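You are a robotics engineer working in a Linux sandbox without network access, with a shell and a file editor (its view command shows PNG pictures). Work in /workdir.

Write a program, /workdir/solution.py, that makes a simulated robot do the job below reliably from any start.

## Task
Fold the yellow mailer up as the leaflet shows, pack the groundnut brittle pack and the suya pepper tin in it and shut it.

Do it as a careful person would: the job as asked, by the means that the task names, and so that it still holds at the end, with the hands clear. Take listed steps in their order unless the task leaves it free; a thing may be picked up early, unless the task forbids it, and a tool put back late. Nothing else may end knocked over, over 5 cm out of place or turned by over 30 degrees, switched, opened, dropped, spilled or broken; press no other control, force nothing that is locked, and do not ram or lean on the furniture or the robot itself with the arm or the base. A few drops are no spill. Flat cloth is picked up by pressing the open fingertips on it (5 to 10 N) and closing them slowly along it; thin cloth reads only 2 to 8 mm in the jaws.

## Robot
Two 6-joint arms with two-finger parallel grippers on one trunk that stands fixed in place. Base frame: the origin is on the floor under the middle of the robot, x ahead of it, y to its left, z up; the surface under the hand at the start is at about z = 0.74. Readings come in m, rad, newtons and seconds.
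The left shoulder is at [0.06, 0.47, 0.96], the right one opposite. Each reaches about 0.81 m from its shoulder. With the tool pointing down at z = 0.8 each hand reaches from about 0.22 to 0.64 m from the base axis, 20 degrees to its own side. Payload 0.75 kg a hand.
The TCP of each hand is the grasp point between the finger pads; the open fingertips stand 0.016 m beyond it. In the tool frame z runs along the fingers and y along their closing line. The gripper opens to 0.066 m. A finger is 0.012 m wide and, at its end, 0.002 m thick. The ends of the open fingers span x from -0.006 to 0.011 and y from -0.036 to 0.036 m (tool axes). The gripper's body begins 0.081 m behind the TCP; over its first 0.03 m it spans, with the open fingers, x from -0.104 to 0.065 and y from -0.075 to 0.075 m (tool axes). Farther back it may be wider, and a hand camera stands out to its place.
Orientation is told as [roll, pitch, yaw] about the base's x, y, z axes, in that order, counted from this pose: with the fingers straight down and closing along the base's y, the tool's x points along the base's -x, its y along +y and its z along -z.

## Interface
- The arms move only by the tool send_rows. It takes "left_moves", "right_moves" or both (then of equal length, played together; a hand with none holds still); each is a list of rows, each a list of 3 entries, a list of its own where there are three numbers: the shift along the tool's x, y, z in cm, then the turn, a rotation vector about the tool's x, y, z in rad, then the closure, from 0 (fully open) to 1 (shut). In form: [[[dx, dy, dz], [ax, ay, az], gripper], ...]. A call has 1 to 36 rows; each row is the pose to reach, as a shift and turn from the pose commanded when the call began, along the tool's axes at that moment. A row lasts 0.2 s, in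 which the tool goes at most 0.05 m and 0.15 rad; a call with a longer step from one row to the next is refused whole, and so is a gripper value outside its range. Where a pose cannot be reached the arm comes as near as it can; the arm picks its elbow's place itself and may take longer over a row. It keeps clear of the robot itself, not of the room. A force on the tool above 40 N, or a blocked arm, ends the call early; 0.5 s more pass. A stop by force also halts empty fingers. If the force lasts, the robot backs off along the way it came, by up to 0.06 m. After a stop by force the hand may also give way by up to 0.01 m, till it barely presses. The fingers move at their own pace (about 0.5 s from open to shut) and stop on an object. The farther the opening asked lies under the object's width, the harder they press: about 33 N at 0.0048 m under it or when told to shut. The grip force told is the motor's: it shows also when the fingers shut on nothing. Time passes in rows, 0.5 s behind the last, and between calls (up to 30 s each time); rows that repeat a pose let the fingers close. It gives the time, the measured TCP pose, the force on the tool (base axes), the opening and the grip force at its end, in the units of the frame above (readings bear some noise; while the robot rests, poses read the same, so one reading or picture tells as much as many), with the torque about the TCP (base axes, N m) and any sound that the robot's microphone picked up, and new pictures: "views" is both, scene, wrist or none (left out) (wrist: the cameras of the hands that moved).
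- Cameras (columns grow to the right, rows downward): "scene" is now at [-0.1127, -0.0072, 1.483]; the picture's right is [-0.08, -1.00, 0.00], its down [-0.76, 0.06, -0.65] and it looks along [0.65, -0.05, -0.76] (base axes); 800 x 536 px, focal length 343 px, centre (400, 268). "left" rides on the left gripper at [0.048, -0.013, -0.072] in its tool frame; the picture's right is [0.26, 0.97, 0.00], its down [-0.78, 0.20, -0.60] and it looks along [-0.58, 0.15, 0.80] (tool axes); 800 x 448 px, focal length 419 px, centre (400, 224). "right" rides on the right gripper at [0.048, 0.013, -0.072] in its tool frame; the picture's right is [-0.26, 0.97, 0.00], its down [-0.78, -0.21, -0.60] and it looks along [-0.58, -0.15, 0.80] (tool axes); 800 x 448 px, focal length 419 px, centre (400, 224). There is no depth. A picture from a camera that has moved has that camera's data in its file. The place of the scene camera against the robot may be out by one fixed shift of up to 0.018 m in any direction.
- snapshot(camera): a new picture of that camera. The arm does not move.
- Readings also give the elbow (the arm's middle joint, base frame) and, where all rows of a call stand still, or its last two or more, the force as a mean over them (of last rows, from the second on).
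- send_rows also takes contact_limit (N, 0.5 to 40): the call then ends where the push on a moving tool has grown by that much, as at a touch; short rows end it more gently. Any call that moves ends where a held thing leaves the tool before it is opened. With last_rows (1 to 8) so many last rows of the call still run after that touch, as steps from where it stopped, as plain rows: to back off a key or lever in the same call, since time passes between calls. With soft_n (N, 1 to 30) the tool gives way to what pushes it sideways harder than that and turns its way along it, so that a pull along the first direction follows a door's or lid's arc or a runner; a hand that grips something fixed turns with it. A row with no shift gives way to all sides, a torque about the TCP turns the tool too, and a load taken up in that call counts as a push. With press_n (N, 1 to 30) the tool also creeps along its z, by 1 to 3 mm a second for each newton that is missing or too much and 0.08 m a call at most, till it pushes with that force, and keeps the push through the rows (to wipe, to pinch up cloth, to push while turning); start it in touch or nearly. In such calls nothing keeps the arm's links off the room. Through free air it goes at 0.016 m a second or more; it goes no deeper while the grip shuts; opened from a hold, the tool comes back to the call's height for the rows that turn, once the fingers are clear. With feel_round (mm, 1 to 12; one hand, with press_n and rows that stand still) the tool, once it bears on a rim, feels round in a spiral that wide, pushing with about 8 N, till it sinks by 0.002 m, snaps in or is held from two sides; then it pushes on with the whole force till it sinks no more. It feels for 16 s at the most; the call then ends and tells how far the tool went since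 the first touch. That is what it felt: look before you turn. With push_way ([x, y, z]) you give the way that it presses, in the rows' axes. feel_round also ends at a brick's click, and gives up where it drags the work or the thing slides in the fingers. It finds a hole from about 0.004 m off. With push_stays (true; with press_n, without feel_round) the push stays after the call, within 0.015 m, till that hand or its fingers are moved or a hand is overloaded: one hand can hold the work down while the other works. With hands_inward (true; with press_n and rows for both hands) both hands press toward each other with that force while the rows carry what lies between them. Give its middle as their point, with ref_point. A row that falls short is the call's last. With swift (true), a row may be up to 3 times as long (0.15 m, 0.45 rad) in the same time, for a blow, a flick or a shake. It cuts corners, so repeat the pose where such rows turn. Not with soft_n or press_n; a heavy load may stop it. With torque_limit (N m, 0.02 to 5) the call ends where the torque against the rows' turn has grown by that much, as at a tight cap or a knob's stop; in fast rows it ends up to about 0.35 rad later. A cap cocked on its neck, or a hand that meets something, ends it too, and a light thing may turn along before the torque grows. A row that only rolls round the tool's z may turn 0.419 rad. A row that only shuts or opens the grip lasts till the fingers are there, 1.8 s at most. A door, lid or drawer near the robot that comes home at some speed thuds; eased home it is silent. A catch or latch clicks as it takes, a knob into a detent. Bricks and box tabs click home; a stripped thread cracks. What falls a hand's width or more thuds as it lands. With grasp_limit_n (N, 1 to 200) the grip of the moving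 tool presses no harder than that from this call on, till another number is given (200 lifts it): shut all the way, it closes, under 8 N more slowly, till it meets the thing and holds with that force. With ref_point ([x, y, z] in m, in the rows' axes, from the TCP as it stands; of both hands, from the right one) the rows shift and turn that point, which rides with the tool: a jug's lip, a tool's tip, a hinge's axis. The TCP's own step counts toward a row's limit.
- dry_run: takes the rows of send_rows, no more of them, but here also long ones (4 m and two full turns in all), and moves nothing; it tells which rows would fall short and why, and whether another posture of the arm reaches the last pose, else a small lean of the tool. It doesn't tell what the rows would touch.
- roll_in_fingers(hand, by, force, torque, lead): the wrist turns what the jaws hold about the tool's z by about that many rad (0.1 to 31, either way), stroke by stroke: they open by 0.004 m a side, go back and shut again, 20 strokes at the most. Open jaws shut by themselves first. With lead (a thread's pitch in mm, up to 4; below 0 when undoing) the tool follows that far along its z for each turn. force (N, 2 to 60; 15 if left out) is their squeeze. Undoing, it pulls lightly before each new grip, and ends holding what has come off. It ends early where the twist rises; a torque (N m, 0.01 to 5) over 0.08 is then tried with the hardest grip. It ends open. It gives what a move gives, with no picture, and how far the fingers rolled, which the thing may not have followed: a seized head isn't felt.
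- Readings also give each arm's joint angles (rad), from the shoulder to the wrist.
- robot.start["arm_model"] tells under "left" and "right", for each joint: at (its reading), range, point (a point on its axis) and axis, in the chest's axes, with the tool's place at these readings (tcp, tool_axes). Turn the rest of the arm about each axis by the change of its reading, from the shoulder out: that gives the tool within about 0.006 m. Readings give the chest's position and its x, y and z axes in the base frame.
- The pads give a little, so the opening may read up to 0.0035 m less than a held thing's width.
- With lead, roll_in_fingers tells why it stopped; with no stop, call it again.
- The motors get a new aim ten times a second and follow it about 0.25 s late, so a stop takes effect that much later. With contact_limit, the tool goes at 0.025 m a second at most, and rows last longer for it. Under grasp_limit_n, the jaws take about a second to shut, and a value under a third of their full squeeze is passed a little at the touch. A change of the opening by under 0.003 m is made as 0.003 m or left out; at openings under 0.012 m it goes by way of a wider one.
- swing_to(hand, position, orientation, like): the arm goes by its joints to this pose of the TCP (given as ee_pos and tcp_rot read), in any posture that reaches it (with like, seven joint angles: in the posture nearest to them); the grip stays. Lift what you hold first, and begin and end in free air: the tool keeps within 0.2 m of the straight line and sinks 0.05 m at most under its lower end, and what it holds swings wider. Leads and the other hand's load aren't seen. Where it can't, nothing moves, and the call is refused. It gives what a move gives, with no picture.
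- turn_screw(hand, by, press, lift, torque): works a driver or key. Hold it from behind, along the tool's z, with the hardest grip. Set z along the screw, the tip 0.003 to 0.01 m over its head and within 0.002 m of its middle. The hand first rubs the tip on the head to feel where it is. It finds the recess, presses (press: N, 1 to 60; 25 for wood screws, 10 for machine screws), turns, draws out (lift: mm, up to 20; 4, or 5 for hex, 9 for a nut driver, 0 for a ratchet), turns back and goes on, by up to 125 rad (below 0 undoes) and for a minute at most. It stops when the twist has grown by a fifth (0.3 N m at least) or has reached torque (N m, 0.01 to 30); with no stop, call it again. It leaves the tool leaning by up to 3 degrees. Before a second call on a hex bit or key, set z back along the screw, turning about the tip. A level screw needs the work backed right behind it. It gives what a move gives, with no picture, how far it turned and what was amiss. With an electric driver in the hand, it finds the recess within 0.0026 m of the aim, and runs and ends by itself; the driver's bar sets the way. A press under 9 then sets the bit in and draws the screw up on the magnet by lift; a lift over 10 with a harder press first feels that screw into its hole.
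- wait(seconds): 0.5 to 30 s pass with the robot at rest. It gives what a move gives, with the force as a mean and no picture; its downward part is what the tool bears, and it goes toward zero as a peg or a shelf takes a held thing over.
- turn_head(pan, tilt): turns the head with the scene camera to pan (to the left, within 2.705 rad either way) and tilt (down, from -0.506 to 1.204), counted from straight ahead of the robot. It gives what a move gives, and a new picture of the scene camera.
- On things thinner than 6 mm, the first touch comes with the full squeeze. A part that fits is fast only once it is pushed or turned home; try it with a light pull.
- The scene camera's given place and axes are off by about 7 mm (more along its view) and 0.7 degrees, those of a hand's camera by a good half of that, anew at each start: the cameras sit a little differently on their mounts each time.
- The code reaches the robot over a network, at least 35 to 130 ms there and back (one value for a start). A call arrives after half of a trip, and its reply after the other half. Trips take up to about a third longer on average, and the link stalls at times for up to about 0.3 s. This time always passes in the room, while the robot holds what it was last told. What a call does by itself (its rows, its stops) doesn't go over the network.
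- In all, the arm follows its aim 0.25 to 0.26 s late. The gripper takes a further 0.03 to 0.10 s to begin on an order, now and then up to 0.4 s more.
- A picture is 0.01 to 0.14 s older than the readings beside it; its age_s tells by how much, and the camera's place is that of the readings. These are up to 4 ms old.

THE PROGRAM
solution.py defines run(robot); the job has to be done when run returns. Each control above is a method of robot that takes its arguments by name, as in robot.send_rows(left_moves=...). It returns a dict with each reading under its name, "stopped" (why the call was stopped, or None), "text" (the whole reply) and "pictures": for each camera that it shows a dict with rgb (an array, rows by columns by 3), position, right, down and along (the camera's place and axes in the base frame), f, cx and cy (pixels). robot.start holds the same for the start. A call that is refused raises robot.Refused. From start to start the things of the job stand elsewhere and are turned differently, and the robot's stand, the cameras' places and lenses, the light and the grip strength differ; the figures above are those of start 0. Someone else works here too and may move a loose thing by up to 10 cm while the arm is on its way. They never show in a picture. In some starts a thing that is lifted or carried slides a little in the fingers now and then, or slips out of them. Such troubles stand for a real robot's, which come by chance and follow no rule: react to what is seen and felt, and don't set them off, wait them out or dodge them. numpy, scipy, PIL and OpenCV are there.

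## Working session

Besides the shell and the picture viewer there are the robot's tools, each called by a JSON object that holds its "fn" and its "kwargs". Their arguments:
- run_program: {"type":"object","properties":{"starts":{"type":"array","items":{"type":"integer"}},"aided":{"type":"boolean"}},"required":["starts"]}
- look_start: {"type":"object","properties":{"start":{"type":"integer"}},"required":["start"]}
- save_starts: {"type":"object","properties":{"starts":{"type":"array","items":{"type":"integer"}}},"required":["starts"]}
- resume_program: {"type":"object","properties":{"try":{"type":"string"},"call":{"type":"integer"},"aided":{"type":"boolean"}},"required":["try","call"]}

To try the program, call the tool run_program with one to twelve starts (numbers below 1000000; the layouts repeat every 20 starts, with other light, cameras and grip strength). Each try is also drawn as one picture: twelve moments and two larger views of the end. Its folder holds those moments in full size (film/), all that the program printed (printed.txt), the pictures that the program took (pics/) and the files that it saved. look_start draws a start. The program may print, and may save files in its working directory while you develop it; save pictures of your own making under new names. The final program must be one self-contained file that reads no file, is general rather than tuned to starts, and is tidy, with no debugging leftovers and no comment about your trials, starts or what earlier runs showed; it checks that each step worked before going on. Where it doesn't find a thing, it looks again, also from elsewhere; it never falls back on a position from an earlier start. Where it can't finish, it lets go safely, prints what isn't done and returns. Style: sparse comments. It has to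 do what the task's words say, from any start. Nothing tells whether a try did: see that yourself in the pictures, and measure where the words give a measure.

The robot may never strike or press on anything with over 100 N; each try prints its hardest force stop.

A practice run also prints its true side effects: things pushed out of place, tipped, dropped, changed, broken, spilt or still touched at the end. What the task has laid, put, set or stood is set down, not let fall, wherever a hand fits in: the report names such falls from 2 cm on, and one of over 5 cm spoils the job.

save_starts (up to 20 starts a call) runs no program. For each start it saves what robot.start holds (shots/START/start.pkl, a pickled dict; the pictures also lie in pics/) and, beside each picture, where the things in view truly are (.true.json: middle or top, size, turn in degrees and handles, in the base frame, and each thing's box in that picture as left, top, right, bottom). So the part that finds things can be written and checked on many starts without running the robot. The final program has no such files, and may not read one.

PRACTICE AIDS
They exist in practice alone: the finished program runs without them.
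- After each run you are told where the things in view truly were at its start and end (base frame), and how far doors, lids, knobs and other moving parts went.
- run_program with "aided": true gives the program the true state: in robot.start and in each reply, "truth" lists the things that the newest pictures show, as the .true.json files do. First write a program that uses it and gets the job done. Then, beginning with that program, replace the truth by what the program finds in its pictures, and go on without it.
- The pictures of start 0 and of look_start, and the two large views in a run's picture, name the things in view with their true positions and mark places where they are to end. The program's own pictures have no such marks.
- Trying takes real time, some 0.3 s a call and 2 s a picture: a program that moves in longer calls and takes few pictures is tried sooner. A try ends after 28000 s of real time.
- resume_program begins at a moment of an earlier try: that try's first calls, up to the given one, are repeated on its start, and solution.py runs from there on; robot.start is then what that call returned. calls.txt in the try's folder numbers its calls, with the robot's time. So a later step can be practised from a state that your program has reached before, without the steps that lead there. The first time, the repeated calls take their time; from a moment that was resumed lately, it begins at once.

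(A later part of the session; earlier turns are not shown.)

```bash
cd /workdir && cat src/c_task.py src/f_run.py src/dbg.py
```

```text
# ---------------------------------------------------------------- finding things and keeping track of them

SURVEY = ((-20, 200, 860, -60, 0, 0), (60, 170, 840, -110, 20, 10), (-30, 150, 830, -20, 20, -10), (110, 150, 850, -150, 15, 15),
          (0, 130, 820, -80, 40, 0), (-50, 140, 850, 15, 5, 0), (20, 120, 810, -125, 30, -10))


class Watcher(Rig):
    """Knows where the mailer lies and how far each crease is folded."""

    def __init__(self, robot):
        super().__init__(robot)
        self.head = np.zeros(6)
        self.box = self.goal = None
        self.cameras = "scene"
        self.angles = dict.fromkeys(NAMES, 0.0)

    def frame(self, arm):
        """Makers of points, directions and tool orientations in the mailer's axes, with x toward the arm's own side."""
        def way(*v):
            return self.box.R @ (np.hstack(v) * [-arm.side, 1, 1])

        def at(*p):
            return self.box.origin + way(*p)

        def hand(outward, lidward, camera):
            z = -way(tan(outward), tan(lidward), 1)
            return axes(z, np.cross(z, way(cos(camera), sin(camera), 0)))

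        return at, way, hand

    def rest(self, *arms, views="none"):
        for arm in arms or self.arms:
            arm.finger = 0
        self.move({arm: [To(*arm.rest_pose, arm.grip * arm.holds, 0 * Z)] for arm in arms or self.arms}, step=45, swivel=8.5, views=views)

    def withdraw(self):
        """Lets go of the card and takes both hands away, from wherever they are."""
        for arm in sorted(self.arms, key=lambda a: -a.aim[0][2]):
            if not arm.holds:
                with suppress(Stopped):
                    self.go(arm, To(load=0 * Z), To(grip=min(arm.grip, 0.6 if arm.width > 0.8 else 1)), step=15, rest=3)
            p, R = arm.aim
            back = p - R[:, 2] * np.clip(930 - p[2], 0, 50)
            with suppress(Stopped):
                self.go(arm, To(back, load=0 * Z), To(vec(*back[:2], max(back[2], 890))), step=15,
                        **({} if arm.holds else {"grasp_limit_n": 200}))
            arm.finger = 0
            self.swing(arm, *arm.rest_pose)

    def scene(self):
        """The scene camera's view: the picture of the last move if that is still unused, or a new one."""
        picture = self.pictures.pop("scene", None) or self.robot.snapshot(camera="scene")["pictures"]["scene"]
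        view = View(picture)
        view.R, view.t = shifted((view.R, view.t), self.head)
        return view

    def hand_view(self, arm):
        picture = self.pictures.pop(arm.name, None) or self.robot.snapshot(camera=arm.name)["pictures"][arm.name]
        return View(picture, arm.camera(arm.joints), 3)

    def look(self, unsure=None, *guesses):
        """Finds the mailer anew, and the unsure creases' angles between their bounds. Gives how far it has moved."""
        views = [self.scene()] + [self.hand_view(arm) for arm in self.arms if arm.name in self.pictures]
        before, found = self.box, find_mailer(views, self.box, (self.angles, *guesses), unsure or {})
        LOG.looked(self, found, views, unsure or {})  #DBG
        if not found:
            raise Stopped("the mailer is not to be made out")
        self.box, self.angles = found
        return np.linalg.norm(self.box.points(BASE) - before.points(BASE), axis=1).max()

    def confirm(self):
        """Looks once more just before a touch, as the mailer may have been moved meanwhile."""
        if self.look() > 15:
            raise Stopped("the mailer has been moved")

    def look_again(self, unsure, *guesses):
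        """Looks with the hands at rest, and if that fails, with their cameras too."""
        for pose in (None, SURVEY[0], SURVEY[3]):
            with suppress(Stopped):
                if pose:
                    self.move({arm: [To(*self.viewpoint(arm, self.box, pose, 130))] for arm in self.arms}, step=40, views="both")
                return self.look(unsure, *guesses)
        raise Failed("the mailer is not to be made out")

    def until(self, done, unsure, step, *args, tries=4):
        """Does a step that works on the unsure creases, and does it over till the pictures show that it has worked."""
        for _ in range(tries):
            if done():
                return
            before = dict(self.angles)
            try:
                step(*args)
                self.rest(views=self.cameras)
            except Stopped as reason:
                LOG("STOPPED", reason)  #DBG
                self.withdraw()
                self.rest(views=self.cameras)
            if unsure is not None:
                self.look_again(unsure, *[before] * bool(unsure))
        if not done():
            raise Failed("it did not work in %d tries" % tries)

    def viewpoint(self, arm, place, pose, higher=0):
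        x, y, z, yaw, inward, forward = pose
        middle = place.at(0, 40, 0)
        return (vec(0.5 * (middle[0] + 350) + x, 0.5 * middle[1] + arm.side * y, z + higher),
                turn(X, -arm.side * inward) @ turn(Y, -forward) @ turn(Z, arm.side * yaw) @ DOWN)

    def find_blank(self):
        for pan, tilt in ((0.0, 0.95), (0.3, 0.85), (-0.3, 0.85)):
            self.take(self.robot.turn_head(pan=pan, tilt=tilt))
            overview = self.scene()
            score, place = search_blank(overview)
            LOG("blank", score, place.values)  #DBG
            if score > 0.6:
                return overview, place
        raise Failed("no flat blank is to be seen")

    def survey(self):
        """Finds the blank, and by it how the arms and the cameras truly stand."""
        for arm in self.arms:
            self.swing(arm, *arm.rest_pose)
        overview, place = self.find_blank()
        for _ in range(3):
            taken = {arm: [] for arm in self.arms}
            for pose in SURVEY:
                self.move({arm: [To(*self.viewpoint(arm, place, pose))] for arm in self.arms}, step=35, swivel=8, rest=1, views="wrist")
                for arm in self.arms:
                    taken[arm].append((arm.joints, self.pictures.pop(arm.name)))
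            self.rest()
            before, (overview, place) = place, self.find_blank()
            if np.abs(place.values - before.values).max() < 7:
                self.box = calibrate_arms(taken, place)
                reported = overview.R, overview.t
                fit_blank(overview, self.box, (16, 12, 8, 5, 3, 2))
                self.head = difference((overview.R, overview.t), reported)
                LOG.surveyed(self)  #DBG
                return
        raise Failed("the blank does not lie still")


def run(robot):
    robot = LOG.prepare(robot)  #DBG
    job = Packer(robot)
    job = LOG.begin(job)  #DBG
    steps = [("find the blank", job.survey),
             ("make room", job.make_room),
             ("lay the blank straight", job.place_blank),
             ("raise the front wall", job.front_wall),
             ("fold the ears in", job.ears),
             ("raise the back wall and roll one side in", job.back_and_side),
             ("roll the other side in", job.other_side),
             ("pack the goods", job.pack),
             ("fold the lid's wings and flap and shut it", job.shut)]
    for number, (name, step) in enumerate(steps):
        if LOG.skip(job, number): continue  #DBG
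        try:
            step()
        except (Failed, Stopped, robot.Refused) as reason:
            LOG("FAILED", name, reason)  #DBG
            job.give_up()
            print("Could not %s: %s. Not done: %s." % (name, reason, "; ".join(name for name, _ in steps[number:])))
            return
    LOG.skip(job, 9)  #DBG
    print("The mailer is folded, packed and shut.")
import pickle, base64, os
SHORT={'base':'base','front wall':'F','back wall':'B','lid':'lid','tuck flap':'tuck','left front ear':'lfe','right front ear':'rfe','left back ear':'lbe','right back ear':'rbe','left outer wall':'lo','left wall top':'lt','left inner wall':'li','right outer wall':'ro','right wall top':'rt','right inner wall':'ri','left lid wing':'lw','right lid wing':'rw'}
class Log:
    def __init__(s): s.seen={}; s.f=None; s.place=None; s.n=0; s.tag=''; s.T={}; s.last=''; s.warn=set(); s.A=None; s.H={}; s.gap={}; s.lim=8
    def __call__(s,*a):
        if s.f is None: s.f=open('log.txt','w')
        print(*a,file=s.f); s.f.flush()
    def truth(s,r):
        for t in r.get('truth',[]) or []: s.T[t['name']]=t
        T=s.T; o=''
        if 'yellow mailer' in T:
            m=T['yellow mailer']; o+='M(%d %d %d)y%d t%d '%(*[round(v*1000) for v in m['centre']],m['yaw'],m['tilt'])
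        for k,v in SHORT.items():
            if 'yellow mailer '+k in T:
                a=round(T['yellow mailer '+k]['now'])
                if abs(a-s.seen.get(v,0))>=1: o+='%s=%d '%(v,a); s.seen[v]=a
        h=o.split('t',1)[0]
        if h==s.last: o=o.split(' ',4)[-1]
        s.last=h; return '# '+o if o else ''
    def angles(s): return s.A if s.A is not None else {'base':s.T['yellow mailer']['tilt'] if s.T else 0,**{k[14:]:v['now'] for k,v in s.T.items() if 'now' in v}}
    def clear(s,arm,p,R,grip):
        H={k:s.place.local(v@R.T+p) for k,v in hand_points(arm.side,grip).items()}; s.H[arm.name]=H
        for k,v in gaps(H,s.angles()).items(): s.gap[arm.name[0]+':'+k]=min(v,s.gap.get(arm.name[0]+':'+k,99))
        if len(s.H)==2:
            from scipy.spatial import cKDTree
            a,b=[np.vstack(list(h.values()))[::3] for h in s.H.values()]; s.gap['hands']=min(s.gap.get('hands',99),cKDTree(a).query(b,distance_upper_bound=60)[0].min()-15)
    def reach(s,arm,q,p,R,grip=1.):
        s.grip=grip
        e=np.linalg.norm(arm.chain(q)[0]-p)
        if e>1 or (q<arm.limits[:,0]+.03).any() or (q>arm.limits[:,1]-.05).any() or q[2]<0.3: s.warn.add('REACH %s %.0f %s'%(arm.name,e,np.round(q,1)))
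        P=GB@R.T+p
        d=np.hypot(np.maximum(P[:,0]-172,0),np.maximum(P[:,2]-833,0)).min()
        if d<float(os.environ.get("DK",14)): s.warn.add('DECK %s %.0f'%(arm.name,d))
        if s.place is not None and CLEAR: s.clear(arm,p,R,s.grip)
        if P[:,2].min()<746: s.warn.add('TABLE %s %.0f'%(arm.name,P[:,2].min()-740))
    def note(s,rig,arms):
        s.reply=r=rig.reply; f=lambda v:' '.join('%.0f'%x for x in v)
        fr=sys._getframe(2)
        while fr.f_code.co_name in('go','both','move'): fr=fr.f_back
        t='%d %s:%d '%(getattr(rig.robot,'n',0),fr.f_code.co_name,fr.f_lineno-fr.f_code.co_firstlineno)
        s.place=rig.box; B=s.place.R if s.place else np.eye(3); c=s.place.origin if s.place else 0
        for a in arms:
            if fr.f_code.co_name in('rest','survey'): continue
            p=a.pose()[0]; t+='|%s p(%s) e(%s) F(%s) w%.0f '%(a.name[0].upper(),f((p-c)@B),f((p-a.aim[0])@B),f(vec(*r[a.name+'_wrist_force'])@B),a.width)
        if r.get('stopped'): t+='STOP '+str(r['stopped'])[:200]
        ex=[l for l in r['text'].split('\n') if not l.startswith(('left_','right_','clock','chest','head','left joints','right joints','stop'))]
        t+=' '.join('%s=%.0f'%(k,v) for k,v in s.gap.items() if v<(2 if 'fing' in k else s.lim)); s.gap={}
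        if s.warn: t+=' '+' '.join({w[:4]:w for w in sorted(s.warn,reverse=True)}.values()); s.warn=set()
        s(t,' '.join(ex)[:200],s.truth(r))
    def snap(s,job):
        if SNAP: s('snap',s.truth(job.robot.snapshot(camera='scene')))
    def surveyed(s,job):
        s.err=job.box.values-s.true_place().values if s.T else 0*Z
        s('surveyed',job.box.values,'err',s.err,'head',job.head*[1,1,1,57,57,57],[np.degrees(a.offset) for a in job.arms])
    def looked(s,job,found,views,unsure):
        t='  look%d %s'%(len(views),s.fit); s.fit=''
        if s.T: a=s.angles(); pickle.dump((job.box.values,job.angles,unsure,[(v.R,v.t,v.zoom,v.f,v.centre,cv2.imencode('.png',v.rgb)[1]) for v in views],s.true_place().values+s.err,a),open('look_%03d.pkl'%job.robot.n,'wb'))
        if not found: return s(t+'NOTHING')
        P,A=found; t+='(%.0f %.0f %.0f) '%tuple(P.values)
        if s.T:
            d=P.values-s.true_place().values-s.err; t+='d(%.1f %.1f %.1f) '%(*(np.r_[d[:2],0]@P.R)[:2],(d[2]+180)%360-180)
        s(t+' '.join('%s=%.0f'%(SHORT[k],A[k])+('/%.0f'%a[k] if s.T else '') for k in unsure))
    def found(s,good,share,place=None):
        t='  %s %s %s share %.2f '%(sys._getframe(1).f_code.co_name,good.name[-4:],(place or good.place).values.round(),share); m=s.T.get(good.name[4:])
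        if m:
            d=(place or good.place).values-[m['centre'][0]*1000,m['centre'][1]*1000,m['yaw']]-s.err; t+='d(%.1f %.1f %.0f) z%.0f tilt%d'%(d[0],d[1],0 if good.round else (d[2]+90)%180-90,m['centre'][2]*1000-749,m['tilt'])
        s(t)
    def prepare(s,robot):
        if BLOB: Rig.__init__=lambda job,robot: job.__dict__.update(robot=robot,reply=robot.start)
        return robot
    def begin(s,job):
        robot=job.robot; s.err=0*Z
        if BLOB:
            n,st,s.T,s.err=pickle.loads(base64.b64decode(BLOB)); job.__dict__.update(st); job.robot=Counted(robot,n); job.pictures={}; job.__dict__.setdefault('rolled',set()); job.__dict__.setdefault('cameras','scene'); job.angles.setdefault('base',0)
        else: job.robot=Counted(robot); s.truth(robot.start)
        return job
    def mark(s,job,name):
        st={k:v for k,v in job.__dict__.items() if k not in('robot','reply','pictures')}
        if isinstance(job.robot,Counted): pickle.dump((job.robot.n,st,s.T,s.err),open('state_%s.pkl'%name,'wb')); s('== checkpoint',name,'call',job.robot.n,'t',job.reply['clock'],'clicks',job.clicks)
    def side(s,arm,tag):
        if s.T:
            a=s.angles(); o,t,i=[a[arm.name+k] for k in(' outer wall',' wall top',' inner wall')]
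            s('    tab',tag,'w%.1f g%.0f'%(arm.width,s.reply[arm.name+'_gripper_force']),o,t,i,'X %.2f z %.2f'%(98.2+65.1*cos(o)+6.8*cos(o+t)+63.9*cos(o+t+i),1.5+65.1*sin(o)+6.8*sin(o+t)+63.9*sin(o+t+i)-1.7))
    def skip(s,job,number):
        if EXP:
            if not number: experiment(job)
            return True
        if FIRST<number<=LAST+1: s.mark(job,number)
        return not FIRST<=number<=LAST
    def true_place(s):
        m=s.T['yellow mailer']; return Place(m['centre'][0]*1000,m['centre'][1]*1000,m['yaw'])
LOG=Log()
GB=np.array([(x,y,z) for xs,ys,zs in (((-24,24),(-75,75),(-81,-112)),((41,63),(-25,25),(-69,-91)),((-104,-60),(-25,25),(-105,-160))) for x in xs for y in ys for z in zs],float)
np.set_printoptions(precision=2,suppress=True,linewidth=200)


class Counted:
    def __init__(s,robot,n=0): s._r=robot; s.n=n; s.start=robot.start; s.Refused=robot.Refused
    def __getattr__(s,k):
        f=getattr(s._r,k)
        def g(**kw):
            r=f(**kw); s.n+=1
            if k in('snapshot','turn_head'):
                for t in r.get('truth',[]) or []: LOG.T[t['name']]=t
            return r
        return g
import sys,types
def _reg():
    m=types.ModuleType('sol'); sys.modules['sol']=m
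    for k,v in list(globals().items()):
        if isinstance(v,type) and k in ('Arm','Place','Good'): v.__module__='sol'; setattr(m,k,v)



def _box(x,y,z,st=9):
    g=[np.linspace(a,b,max(2,int(abs(b-a)/st)+1)) for a,b in (x,y,z)]
    P=np.stack(np.meshgrid(*g),-1).reshape(-1,3)
    return P[sum((P[:,i]==g[i][0])|(P[:,i]==g[i][-1]) for i in range(3))>0]
_HP={}
def hand_points(side,grip):
    k=(side,round(grip,1))
    if k not in _HP:
        F=[]
        for z in np.arange(6,-81,-6.):
            f=min(1,(16-z)/65); P=_box((-2-22*f,8+18*f),(6*f,2.2+26*f),(z,z),6)+[0,33*(1-k[1]),0]; F+=[P,P*[1,-1,1]]
        _HP[k]={'fing':np.vstack(F),'rail':_box((-24,24),(-75,75),(-112,-81)),'cam':_box((24,63),(-14*side-11,-14*side+11),(-91,-69)),
                'hous':np.r_[_box((-104,-60),(-25,25),(-160,-105)),_box((-60,-24),(-15,15),(-150,-115))],'wrist':_box((-28,28),(-30,30),(-215,-112),14)}
    return _HP[k]
_SD={}
def gaps(H,angles):
    if not _SD:
        for n,pn in PANELS.items():
            m=np.zeros((700,700),np.uint8); cv2.fillPoly(m,[np.int32(np.round(np.array(pn[3])+[350,250]))],1); _SD[n]=cv2.distanceTransform(1-m,cv2.DIST_L2,5)
    out={}
    for n,(R,t) in fold(angles).items():
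        for k,P in H.items():
            Q=(P-t)@R; ij=np.clip(np.int32(Q[:,:2]+[350.5,250.5]),0,699)
            d=np.hypot(_SD[n][ij[:,1],ij[:,0]],np.maximum(abs(Q[:,2]-1.5)-1.5,0)).min()
            if k!='fing' or d<2 and LOG.A is not None: out[k+'/'+SHORT.get(n,n)]=d
    return out
```

```bash
cd /workdir && cat src/e_pack.py
```

```text
# ---------------------------------------------------------------- packing and shutting

LID_HINGE = vec(0, 60, 66.4)
PARKING = vec(400, 455)
PACKING_LEAN = (-12, 0)


def lid_axes(angle):
    """For a panel that is bent so far from upright toward the front: the way it lies from its crease, and its inward normal."""
    return vec(0, -sin(angle), cos(angle)), vec(0, -cos(angle), -sin(angle))


def on_tuck(lid, tuck, radius, behind=0.0):
    along, inward = lid_axes(lid + tuck)
    return LID_HINGE + 114.5 * lid_axes(lid)[0] + radius * along - behind * inward


def grasp_point(spot, R):
    """Where the fingertips are when they hold a good that stands at the spot."""
    return spot + max(11, 7 + OPEN_WIDTH / 2 * abs(R[2, 1])) * Z + 5 * R[:, 2]


class Packer(Folder):
    """The handling of the goods, and the lid."""

    def __init__(self, robot):
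        super().__init__(robot)
        self.goods = [Good("the suya pepper tin", [(27 * cos(a), 27 * sin(a)) for a in range(0, 360, 15)], 12, 29),
                      Good("the groundnut brittle pack", [(42.5, 22.5), (-42.5, 22.5), (-42.5, -22.5), (42.5, -22.5)], 6, 34)]

    def views_of_table(self):
        """The scene camera's view, and then, as long as more are asked for, the hand cameras' from here and there."""
        yield self.scene()
        for x, y, heading in ((400, 380, 135), (430, 250, 135), (380, 200, 80), (430, 330, 200)):
            self.move({arm: [To(vec(x, arm.side * y, 990), arm.oriented(heading, -10, 0))] for arm in self.arms}, step=40, views="both")
            yield from [self.scene()] + [self.hand_view(arm) for arm in self.arms]

    def locate(self, good):
        """Looks for the good where it was last, and else all over the table."""
        for view in self.views_of_table():
            for rough in filter(None, (good.place, good.find(view))):
                place, share = good.fit(view, rough)
                LOG.found(good, share, place)  #DBG
                if share > 0.3:
                    good.place = place
                    return place
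        raise Failed(good.name + " is not to be seen")

    def choose_grasp(self, good, leans):
        """The heading and the leans that let the arm reach the good most easily."""
        arm = good.arm
        out = good.place.origin - arm.points[1]
        azimuth = arm.side * np.degrees(np.arctan2(out[1], out[0]))
        headings = np.arange(0, 360, 20) if good.round else (arm.side * good.place.values[2] + vec(0, 180) + 45) % 360 - 45

        def cost(grasp):
            heading, along, across = grasp
            reach = arm.reach(good.place.origin, arm.oriented(*grasp))
            twisted = not max(azimuth + 25, -40) < heading < min(azimuth + 335, 310)
            return max(reach, 525) + 0.7 * abs(along) + 1.5 * abs(across) + 0.01 * abs(heading - 60) + 1000 * twisted

        return min(((heading, *lean) for heading in headings for lean in leans), key=cost)

    def take_up(self, good, leans):
        arm = good.arm
        heading, *lean = self.choose_grasp(good, leans)
        R = arm.oriented(heading, *lean)
        inside = np.abs(self.box.local(good.place.origin)[:2] / [100, 60]).max() < 1
        aside = (0 if inside else 30) * unit(R[:, 0] * [1, 1, 0])
        self.go(arm, To(good.place.at(0, 0, 120) + aside - 40 * R[:, 2] * [1, 1, 0], R, 0.0), step=40, swivel=8)
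        self.go(arm, To(good.place.at(0, 0, 11) + aside - 55 * R[:, 2]), rest=1, views="wrist")
        place, share = good.fit(self.hand_view(arm), good.place, 15)
        LOG.found(good, share, place)  #DBG
        if share < 0.25 or np.linalg.norm(place.origin - good.place.origin) > 25:
            raise Stopped(good.name + " has been moved")
        good.grasp = heading + arm.side * (place.values[2] - good.place.values[2]), *lean
        R = arm.oriented(*good.grasp)
        p = grasp_point(place.at(0, 0, CARD * inside), R)
        self.go(arm, To(p - 36 * R[:, 2], R), To(p), step=14, rest=1)
        self.go(arm, To(grip=1.0), step=50, rest=6, grasp_limit_n=good.squeeze)
        if abs(arm.width + 2.5 - good.width) > 5:
            self.go(arm, To(grip=0.0), rest=4)
            raise Stopped(good.name + " is not rightly in the fingers")

    def set_down(self, good, spot, heading, height):
        """Carries the good at this height to the spot, turning it on the way, and lets go once it stands there."""
        arm, (start, R) = good.arm, good.arm.aim
        over = vec(*start[:2], max(start[2], TABLE + height))
        end = grasp_point(spot, arm.oriented(heading, *good.grasp[1:]))
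        path = [To(over + f * (vec(*end[:2], TABLE + height) - over), arm.oriented(good.grasp[0] + f * (heading - good.grasp[0]), *good.grasp[1:]))
                for f in np.linspace(0, 1, 4)]
        self.go(arm, To(start + 12 * Z), *path, To(end + 10 * Z), step=22, swivel=7)
        if not arm.holds:
            raise Stopped(good.name + " has slipped")
        self.go(arm, To(end), To(load=-2 * Z), step=4, rest=1)
        good.place = Place(*spot[:2], arm.side * heading)
        self.go(arm, To(grip=max(0.0, 1 - (good.width + 10) / OPEN_WIDTH), load=0 * Z), step=12, rest=4)
        self.go(arm, To(end - 105 * arm.aim[1][:, 2]))

    def park(self, good):
        if not good.arm.holds:
            self.take_up(good, [(along, across) for along in (0, -12, 12, -24, 24, -33, 33) for across in (0, -8, 8, -15, 15)])
        self.set_down(good, vec(*PARKING * [1, good.arm.side], TABLE), np.clip(good.grasp[0], 70, 280), 22)

    def is_parked(self, good):
        if good.arm.holds:
            return False
        x, y, _ = self.locate(good).values
        return 330 < x < 480 and 410 < good.arm.side * y < 500

    def handle(self, good, done, step):
        self.until(lambda: done(good), None, step, good, tries=6)
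        self.go(good.arm, To(), grasp_limit_n=200)

    def make_room(self):
        """The folding needs the whole middle of the table, so each hand sets the good on its side out of the way."""
        for good, arm in zip(sorted(self.goods, key=lambda g: -self.locate(g).values[1]), self.arms):
            good.arm = arm
        for good in self.goods:
            self.handle(good, self.is_parked, self.park)

    def stow(self, good):
        arm = good.arm
        if arm.holds and good.grasp[1:] != PACKING_LEAN:
            return self.park(good)
        if not arm.holds:
            if np.linalg.norm((good.place.origin - arm.points[1])[:2]) > 580:
                return self.park(good)
            self.take_up(good, [PACKING_LEAN])
        self.set_down(good, self.frame(arm)[0](good.bay, 4, CARD), arm.side * (self.box.values[2] + 90), 92)

    def is_stowed(self, good):
        if good.arm.holds:
            return False
        x, y, _ = (self.box.local(self.locate(good).points(good.corners)) * [-good.arm.side, 1, 1]).T
        return -8 < x.min() and x.max() < 84 and -52 < y.min() and y.max() < 64

    def pack(self):
        self.place_tray()
        for good in self.goods:
            self.handle(good, self.is_stowed, self.stow)

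    def fold_wings(self):
        """Each hand turns one wing in, and both then bring the lid down till the wings are between the side walls."""
        lid = self.angles["lid"]

        def pose(arm, share, lid, away=0, grip=None, press=0):
            at, way, _ = self.frame(arm)
            wing = self.angles[arm.name + " lid wing"] * (1 - share) + 92 * share
            along, inward = lid_axes(lid)
            out = X * cos(wing) + inward * sin(wing)
            lean = 12 - max(0, lid) / 7
            back = along * cos(lean) + out * sin(lean)
            return To(at(LID_HINGE + 86.9 * X + 34 * out + 76 * along + away * back),
                      axes(-way(back), np.cross(-way(back), way(out))), grip, -press * way(along))

        def both(*rows, **options):
            self.move({arm: [pose(arm, *row) for row in rows] for arm in self.arms}, **options)

        both((0, lid, 42, 0.45), step=35, swivel=8, views="scene")
        self.confirm()
        both((0, lid, 0), step=18)
        self.pinch_card(*self.arms)
        both(*[(share, lid + share * max(0, -lid), 0, 1.0, 2) for share in np.linspace(0, 1, 7)[1:]], step=10, swivel=5, rest=1)
        both(*[(1, angle, 0, 1.0, 4) for angle in np.linspace(max(lid, 0), 60, 7)[1:]], step=10, swivel=4, rest=1)
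        self.wait(15)
        both((0.98, 58, 0, 1.0, 0), (0.96, 56, 0, 0.75, 0), step=10, rest=2)
        self.angles.update({"lid": 35, "left lid wing": 86, "right lid wing": 86})
        way_out = (0, -20, 3), (32, -20, 9), (48, -10, 60)
        self.move({arm: [To(arm.aim[0] + self.frame(arm)[1](shift)) for shift in way_out] for arm in self.arms}, step=12)

    def back_up(self, arm, spot):
        """The way in to a spot behind the mailer, for the shut fingertips to stand against it there."""
        _, way, hand = self.frame(arm)
        R = hand(52, 35, -70)
        return [To(spot + way(190, 34, 70), R, 1.0, 0 * Z), To(spot + way(0, 19, 0) - 70 * R[:, 2]), To(spot + way(0, 14, 0))]

    def at_flap_end(self, arm, lid, tuck, away=0, grip=None):
        at, way, _ = self.frame(arm)
        return To(at(on_tuck(lid, tuck, np.interp(lid, (50, 65), (38, 47))) + (64 + away) * X), axes(way(-X), np.cross(way(-X), way(lid_axes(lid + tuck)[0]))), grip)

    def fold_tuck(self, arm, other):
        """One hand pinches the tuck flap at its end and bends it square, while the other stands against the lid's foot."""
        at, way, _ = self.frame(arm)
        lid, start = self.angles["lid"], self.angles["tuck flap"]
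        along, inward = lid_axes(lid)
        pinch = partial(self.at_flap_end, arm, lid)
        foot = at(LID_HINGE + 15 * X + 12 * along - 5.5 * inward)
        way_in = self.back_up(other, foot)
        self.move({arm: [pinch(start, 110, 0.45), pinch(start, 45)], other: way_in[:2]}, step=30, swivel=8, views="both")
        self.confirm()
        self.move({arm: [pinch(start, 30)], other: way_in[2:]}, step=20)
        self.move({arm: [pinch(start)], other: [To(foot)]}, step=10)
        self.pinch_card(arm)
        for course, share in ((np.linspace(start, 96, 7)[1:], 1), ((70, 45), 0)):
            self.move({arm: [pinch(tuck) for tuck in course], other: [To(load=share * tuck / 45 * way(inward)) for tuck in course]},
                      step=10, swivel=5, rest=2)
        self.angles["tuck flap"] = 42
        self.move({arm: [pinch(45, 0, 0.6), pinch(45, 45), pinch(45, 110)], other: way_in[::-1]}, step=20)

    def tuck_in(self, arm, other):
        """One open hand spans lid and flap, and guides the flap in behind the front wall while the other backs the mailer."""
        at, way, hand = self.frame(arm)
        lid, sprung = self.angles["lid"], self.angles["tuck flap"]
        arm.choose_finger(hand(22, 0, 0), -way(Y))

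        def span(lid, tuck, radius, gap, opening=OPEN_WIDTH, down=1):
            p = on_tuck(lid, tuck, radius, 1.5)
            rear_gap = lambda a: (LID_HINGE - p - opening * vec(0, cos(a), -sin(a))) @ lid_axes(lid)[1] - 1.5
            lean = min(np.arange(-32, 14.0), key=lambda a: abs(rear_gap(a) - gap))
            push = 2.3 * max(0, tuck - sprung + 3) / radius * lid_axes(lid + tuck)[1]
            return at(p - 22 * X), hand(22, lean, 0), 1 - opening / OPEN_WIDTH, way(push - down * Z)

        def lead(*rows, **options):
            course = [span(*row) for row in rows]
            self.move({arm: [To(*row) for row in course],
                       other: [To(load=-0.6 * max(0, row[3] @ way(Y)) * way(Y)) for row in course]}, step=7, swivel=4, **options)

        way_in = self.back_up(other, at(-22, 66, 52))
        p, R, *_ = span(lid, sprung, 44, 20)
        self.move({arm: [To(p + way(130, 0, 35), R, 0.0), To(p + 25 * Z)], other: way_in[:2]}, step=30, swivel=8, views="both")
        self.confirm()
        self.move({arm: [To(p + 10 * Z)], other: way_in[2:]}, step=20)
        self.go(other, To(at(-22, 66, 52)), step=8, rest=1)
        lead((max(40, lid), sprung + 2, 44, 12), (52, sprung + 8, 44, 8), (53, max(75, sprung + 15), 44, 5), (53, 95, 42, 3, 60),
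             (52, 120, 40, 2, 50), rest=2)
        LOG.snap(self)  #DBG
        lead((60, 116, 39, 0, 50, 3), (70, 112, 38, 0, 50, 6), rest=2)
        LOG.snap(self)  #DBG
        _, behind, above = (arm.pose()[0] - arm.aim[0]) @ self.box.R
        if behind < -9 or above > 9:
            raise Stopped("the flap has not gone in")
        self.go(other, To(load=0 * Z), *way_in[::-1], step=20)
        arm.finger *= -1
        radius = np.linalg.norm((self.box.local(arm.pose()[0]) - LID_HINGE)[1:])
        on_lid = lambda a: at(LID_HINGE + radius * lid_axes(a)[0] - 1.5 * lid_axes(a)[1] - 22 * X)
        self.go(arm, To(on_lid(73), hand(22, -8, 0), 0.0, -6 * Z), To(on_lid(82), hand(22, 2, 0)), To(on_lid(91), hand(22, 8, 0), load=-8 * Z),
                step=6, rest=1)
        LOG.snap(self)  #DBG
        self.hold_shut(arm)

    def hold_shut(self, arm):
        """Keeps the lid pressed down till its creases have settled."""
        self.go(arm, To(load=-14 * Z), step=6, rest=2)
        self.angles.update({"lid": 91, "tuck flap": 89, "left lid wing": 89, "right lid wing": 89})
        self.wait(25)
        LOG.snap(self)  #DBG
        self.go(arm, To(load=0 * Z), To(arm.aim[0] + 70 * Z), step=12)

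    def press_lid(self, arm):
        at, _, hand = self.frame(arm)
        on_lid = lambda a, above=1.5: at(LID_HINGE + 88 * lid_axes(a)[0] - above * lid_axes(a)[1])
        lid = self.angles["lid"]
        self.go(arm, To(on_lid(lid) + 70 * Z, hand(20, 0, 0), 1.0), To(on_lid(lid, 25)), step=30, swivel=8, views="both")
        self.confirm()
        self.go(arm, *[To(on_lid(a), load=-8 * Z) for a in np.linspace(lid, 91, 3)], step=6, rest=1)
        self.hold_shut(arm)

    def lift_lid(self, arm):
        """Takes a lid that has come down with its flap outside by that flap, and lifts it half open."""
        at, way, _ = self.frame(arm)
        lid, tuck = self.angles["lid"], self.angles["tuck flap"]
        self.go(arm, *[self.at_flap_end(arm, lid, tuck, away, 0.68) for away in (110, 70, 35)], step=30, swivel=8)
        self.go(arm, self.at_flap_end(arm, lid, tuck), step=10)
        self.pinch_card(arm)
        self.go(arm, *[self.at_flap_end(arm, a, tuck) for a in np.linspace(lid, 34, 5)[1:]], step=8, swivel=4, rest=2)
        LOG.snap(self)  #DBG
        self.angles["lid"] = 38
        self.go(arm, *[self.at_flap_end(arm, 36, tuck, away, 0.6) for away in (0, 45, 110)], step=20)

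    def carry(self, goal):
        """Both hands clamp the mailer by its side walls and slide it toward the goal, never so far that they could slip off."""
        start, change = self.box, goal.values - self.box.values
        change[0] = np.clip(1.2 * change[0], -58, 58)

        def clamp(out, squeeze=0):
            poses = {arm: self.frame(arm) for arm in self.arms}
            return {arm: To(at(100 + out, -0.25 * change[0], 36 + 0.8 * max(0, out - 20)), hand(58, 0, -90), 1.0, -squeeze * way(X))
                    for arm, (at, way, hand) in poses.items()}

        def both(*rows, **options):
            self.move({arm: [row[arm] for row in rows] for arm in self.arms}, **options)

        both(clamp(110), clamp(22), step=35, swivel=8, views="both")
        self.confirm()
        rows = [clamp(0), clamp(0, 22)]
        for share in np.linspace(0, 1, 5)[1:]:
            self.box = Place(*(start.values + share * change))
            rows.append(clamp(0, 22))
        both(*rows, step=9, rest=2)
        both(clamp(0), clamp(22), clamp(110), step=20)

    def next_for_lid(self):
        lid, tuck = self.angles["lid"], self.angles["tuck flap"]
        wings = min(self.angles[arm.name + " lid wing"] for arm in self.arms)
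        if lid > 62 and tuck > 75:
            self.press_lid(self.right)
        elif not self.lies_at(self.work_place(TRAY_DISTANCE), 2):
            self.carry(self.work_place(TRAY_DISTANCE))
        elif lid > 54:
            self.lift_lid(self.right)
        elif lid < 26 or wings < 62:
            self.fold_wings()
        elif tuck < 25:
            self.fold_tuck(self.right, self.left)
        else:
            LOG.mark(self, "in")  #DBG
            self.tuck_in(self.right, self.left)

    def shut(self):
        """The head sees the half shut lid edge-on, so from here on the hands rest beside the mailer and look too."""
        self.cameras = "both"
        for arm in self.arms:
            at, _, hand = self.frame(arm)
            arm.rest_pose = at(240, -15, 225), hand(25, 14, 0)
        unsure = {"lid": (-25, 94), "tuck flap": (-5, 115), "left lid wing": (-5, 92), "right lid wing": (-5, 92)}
        self.until(lambda: self.angles["lid"] > 86 and self.angles["tuck flap"] > 75, unsure, self.next_for_lid, tries=14)

    def give_up(self):
        with suppress(Stopped, self.robot.Refused):
            self.withdraw()
            for good in self.goods:
                if good.arm and good.arm.holds:
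                    self.park(good)
            self.rest()
```

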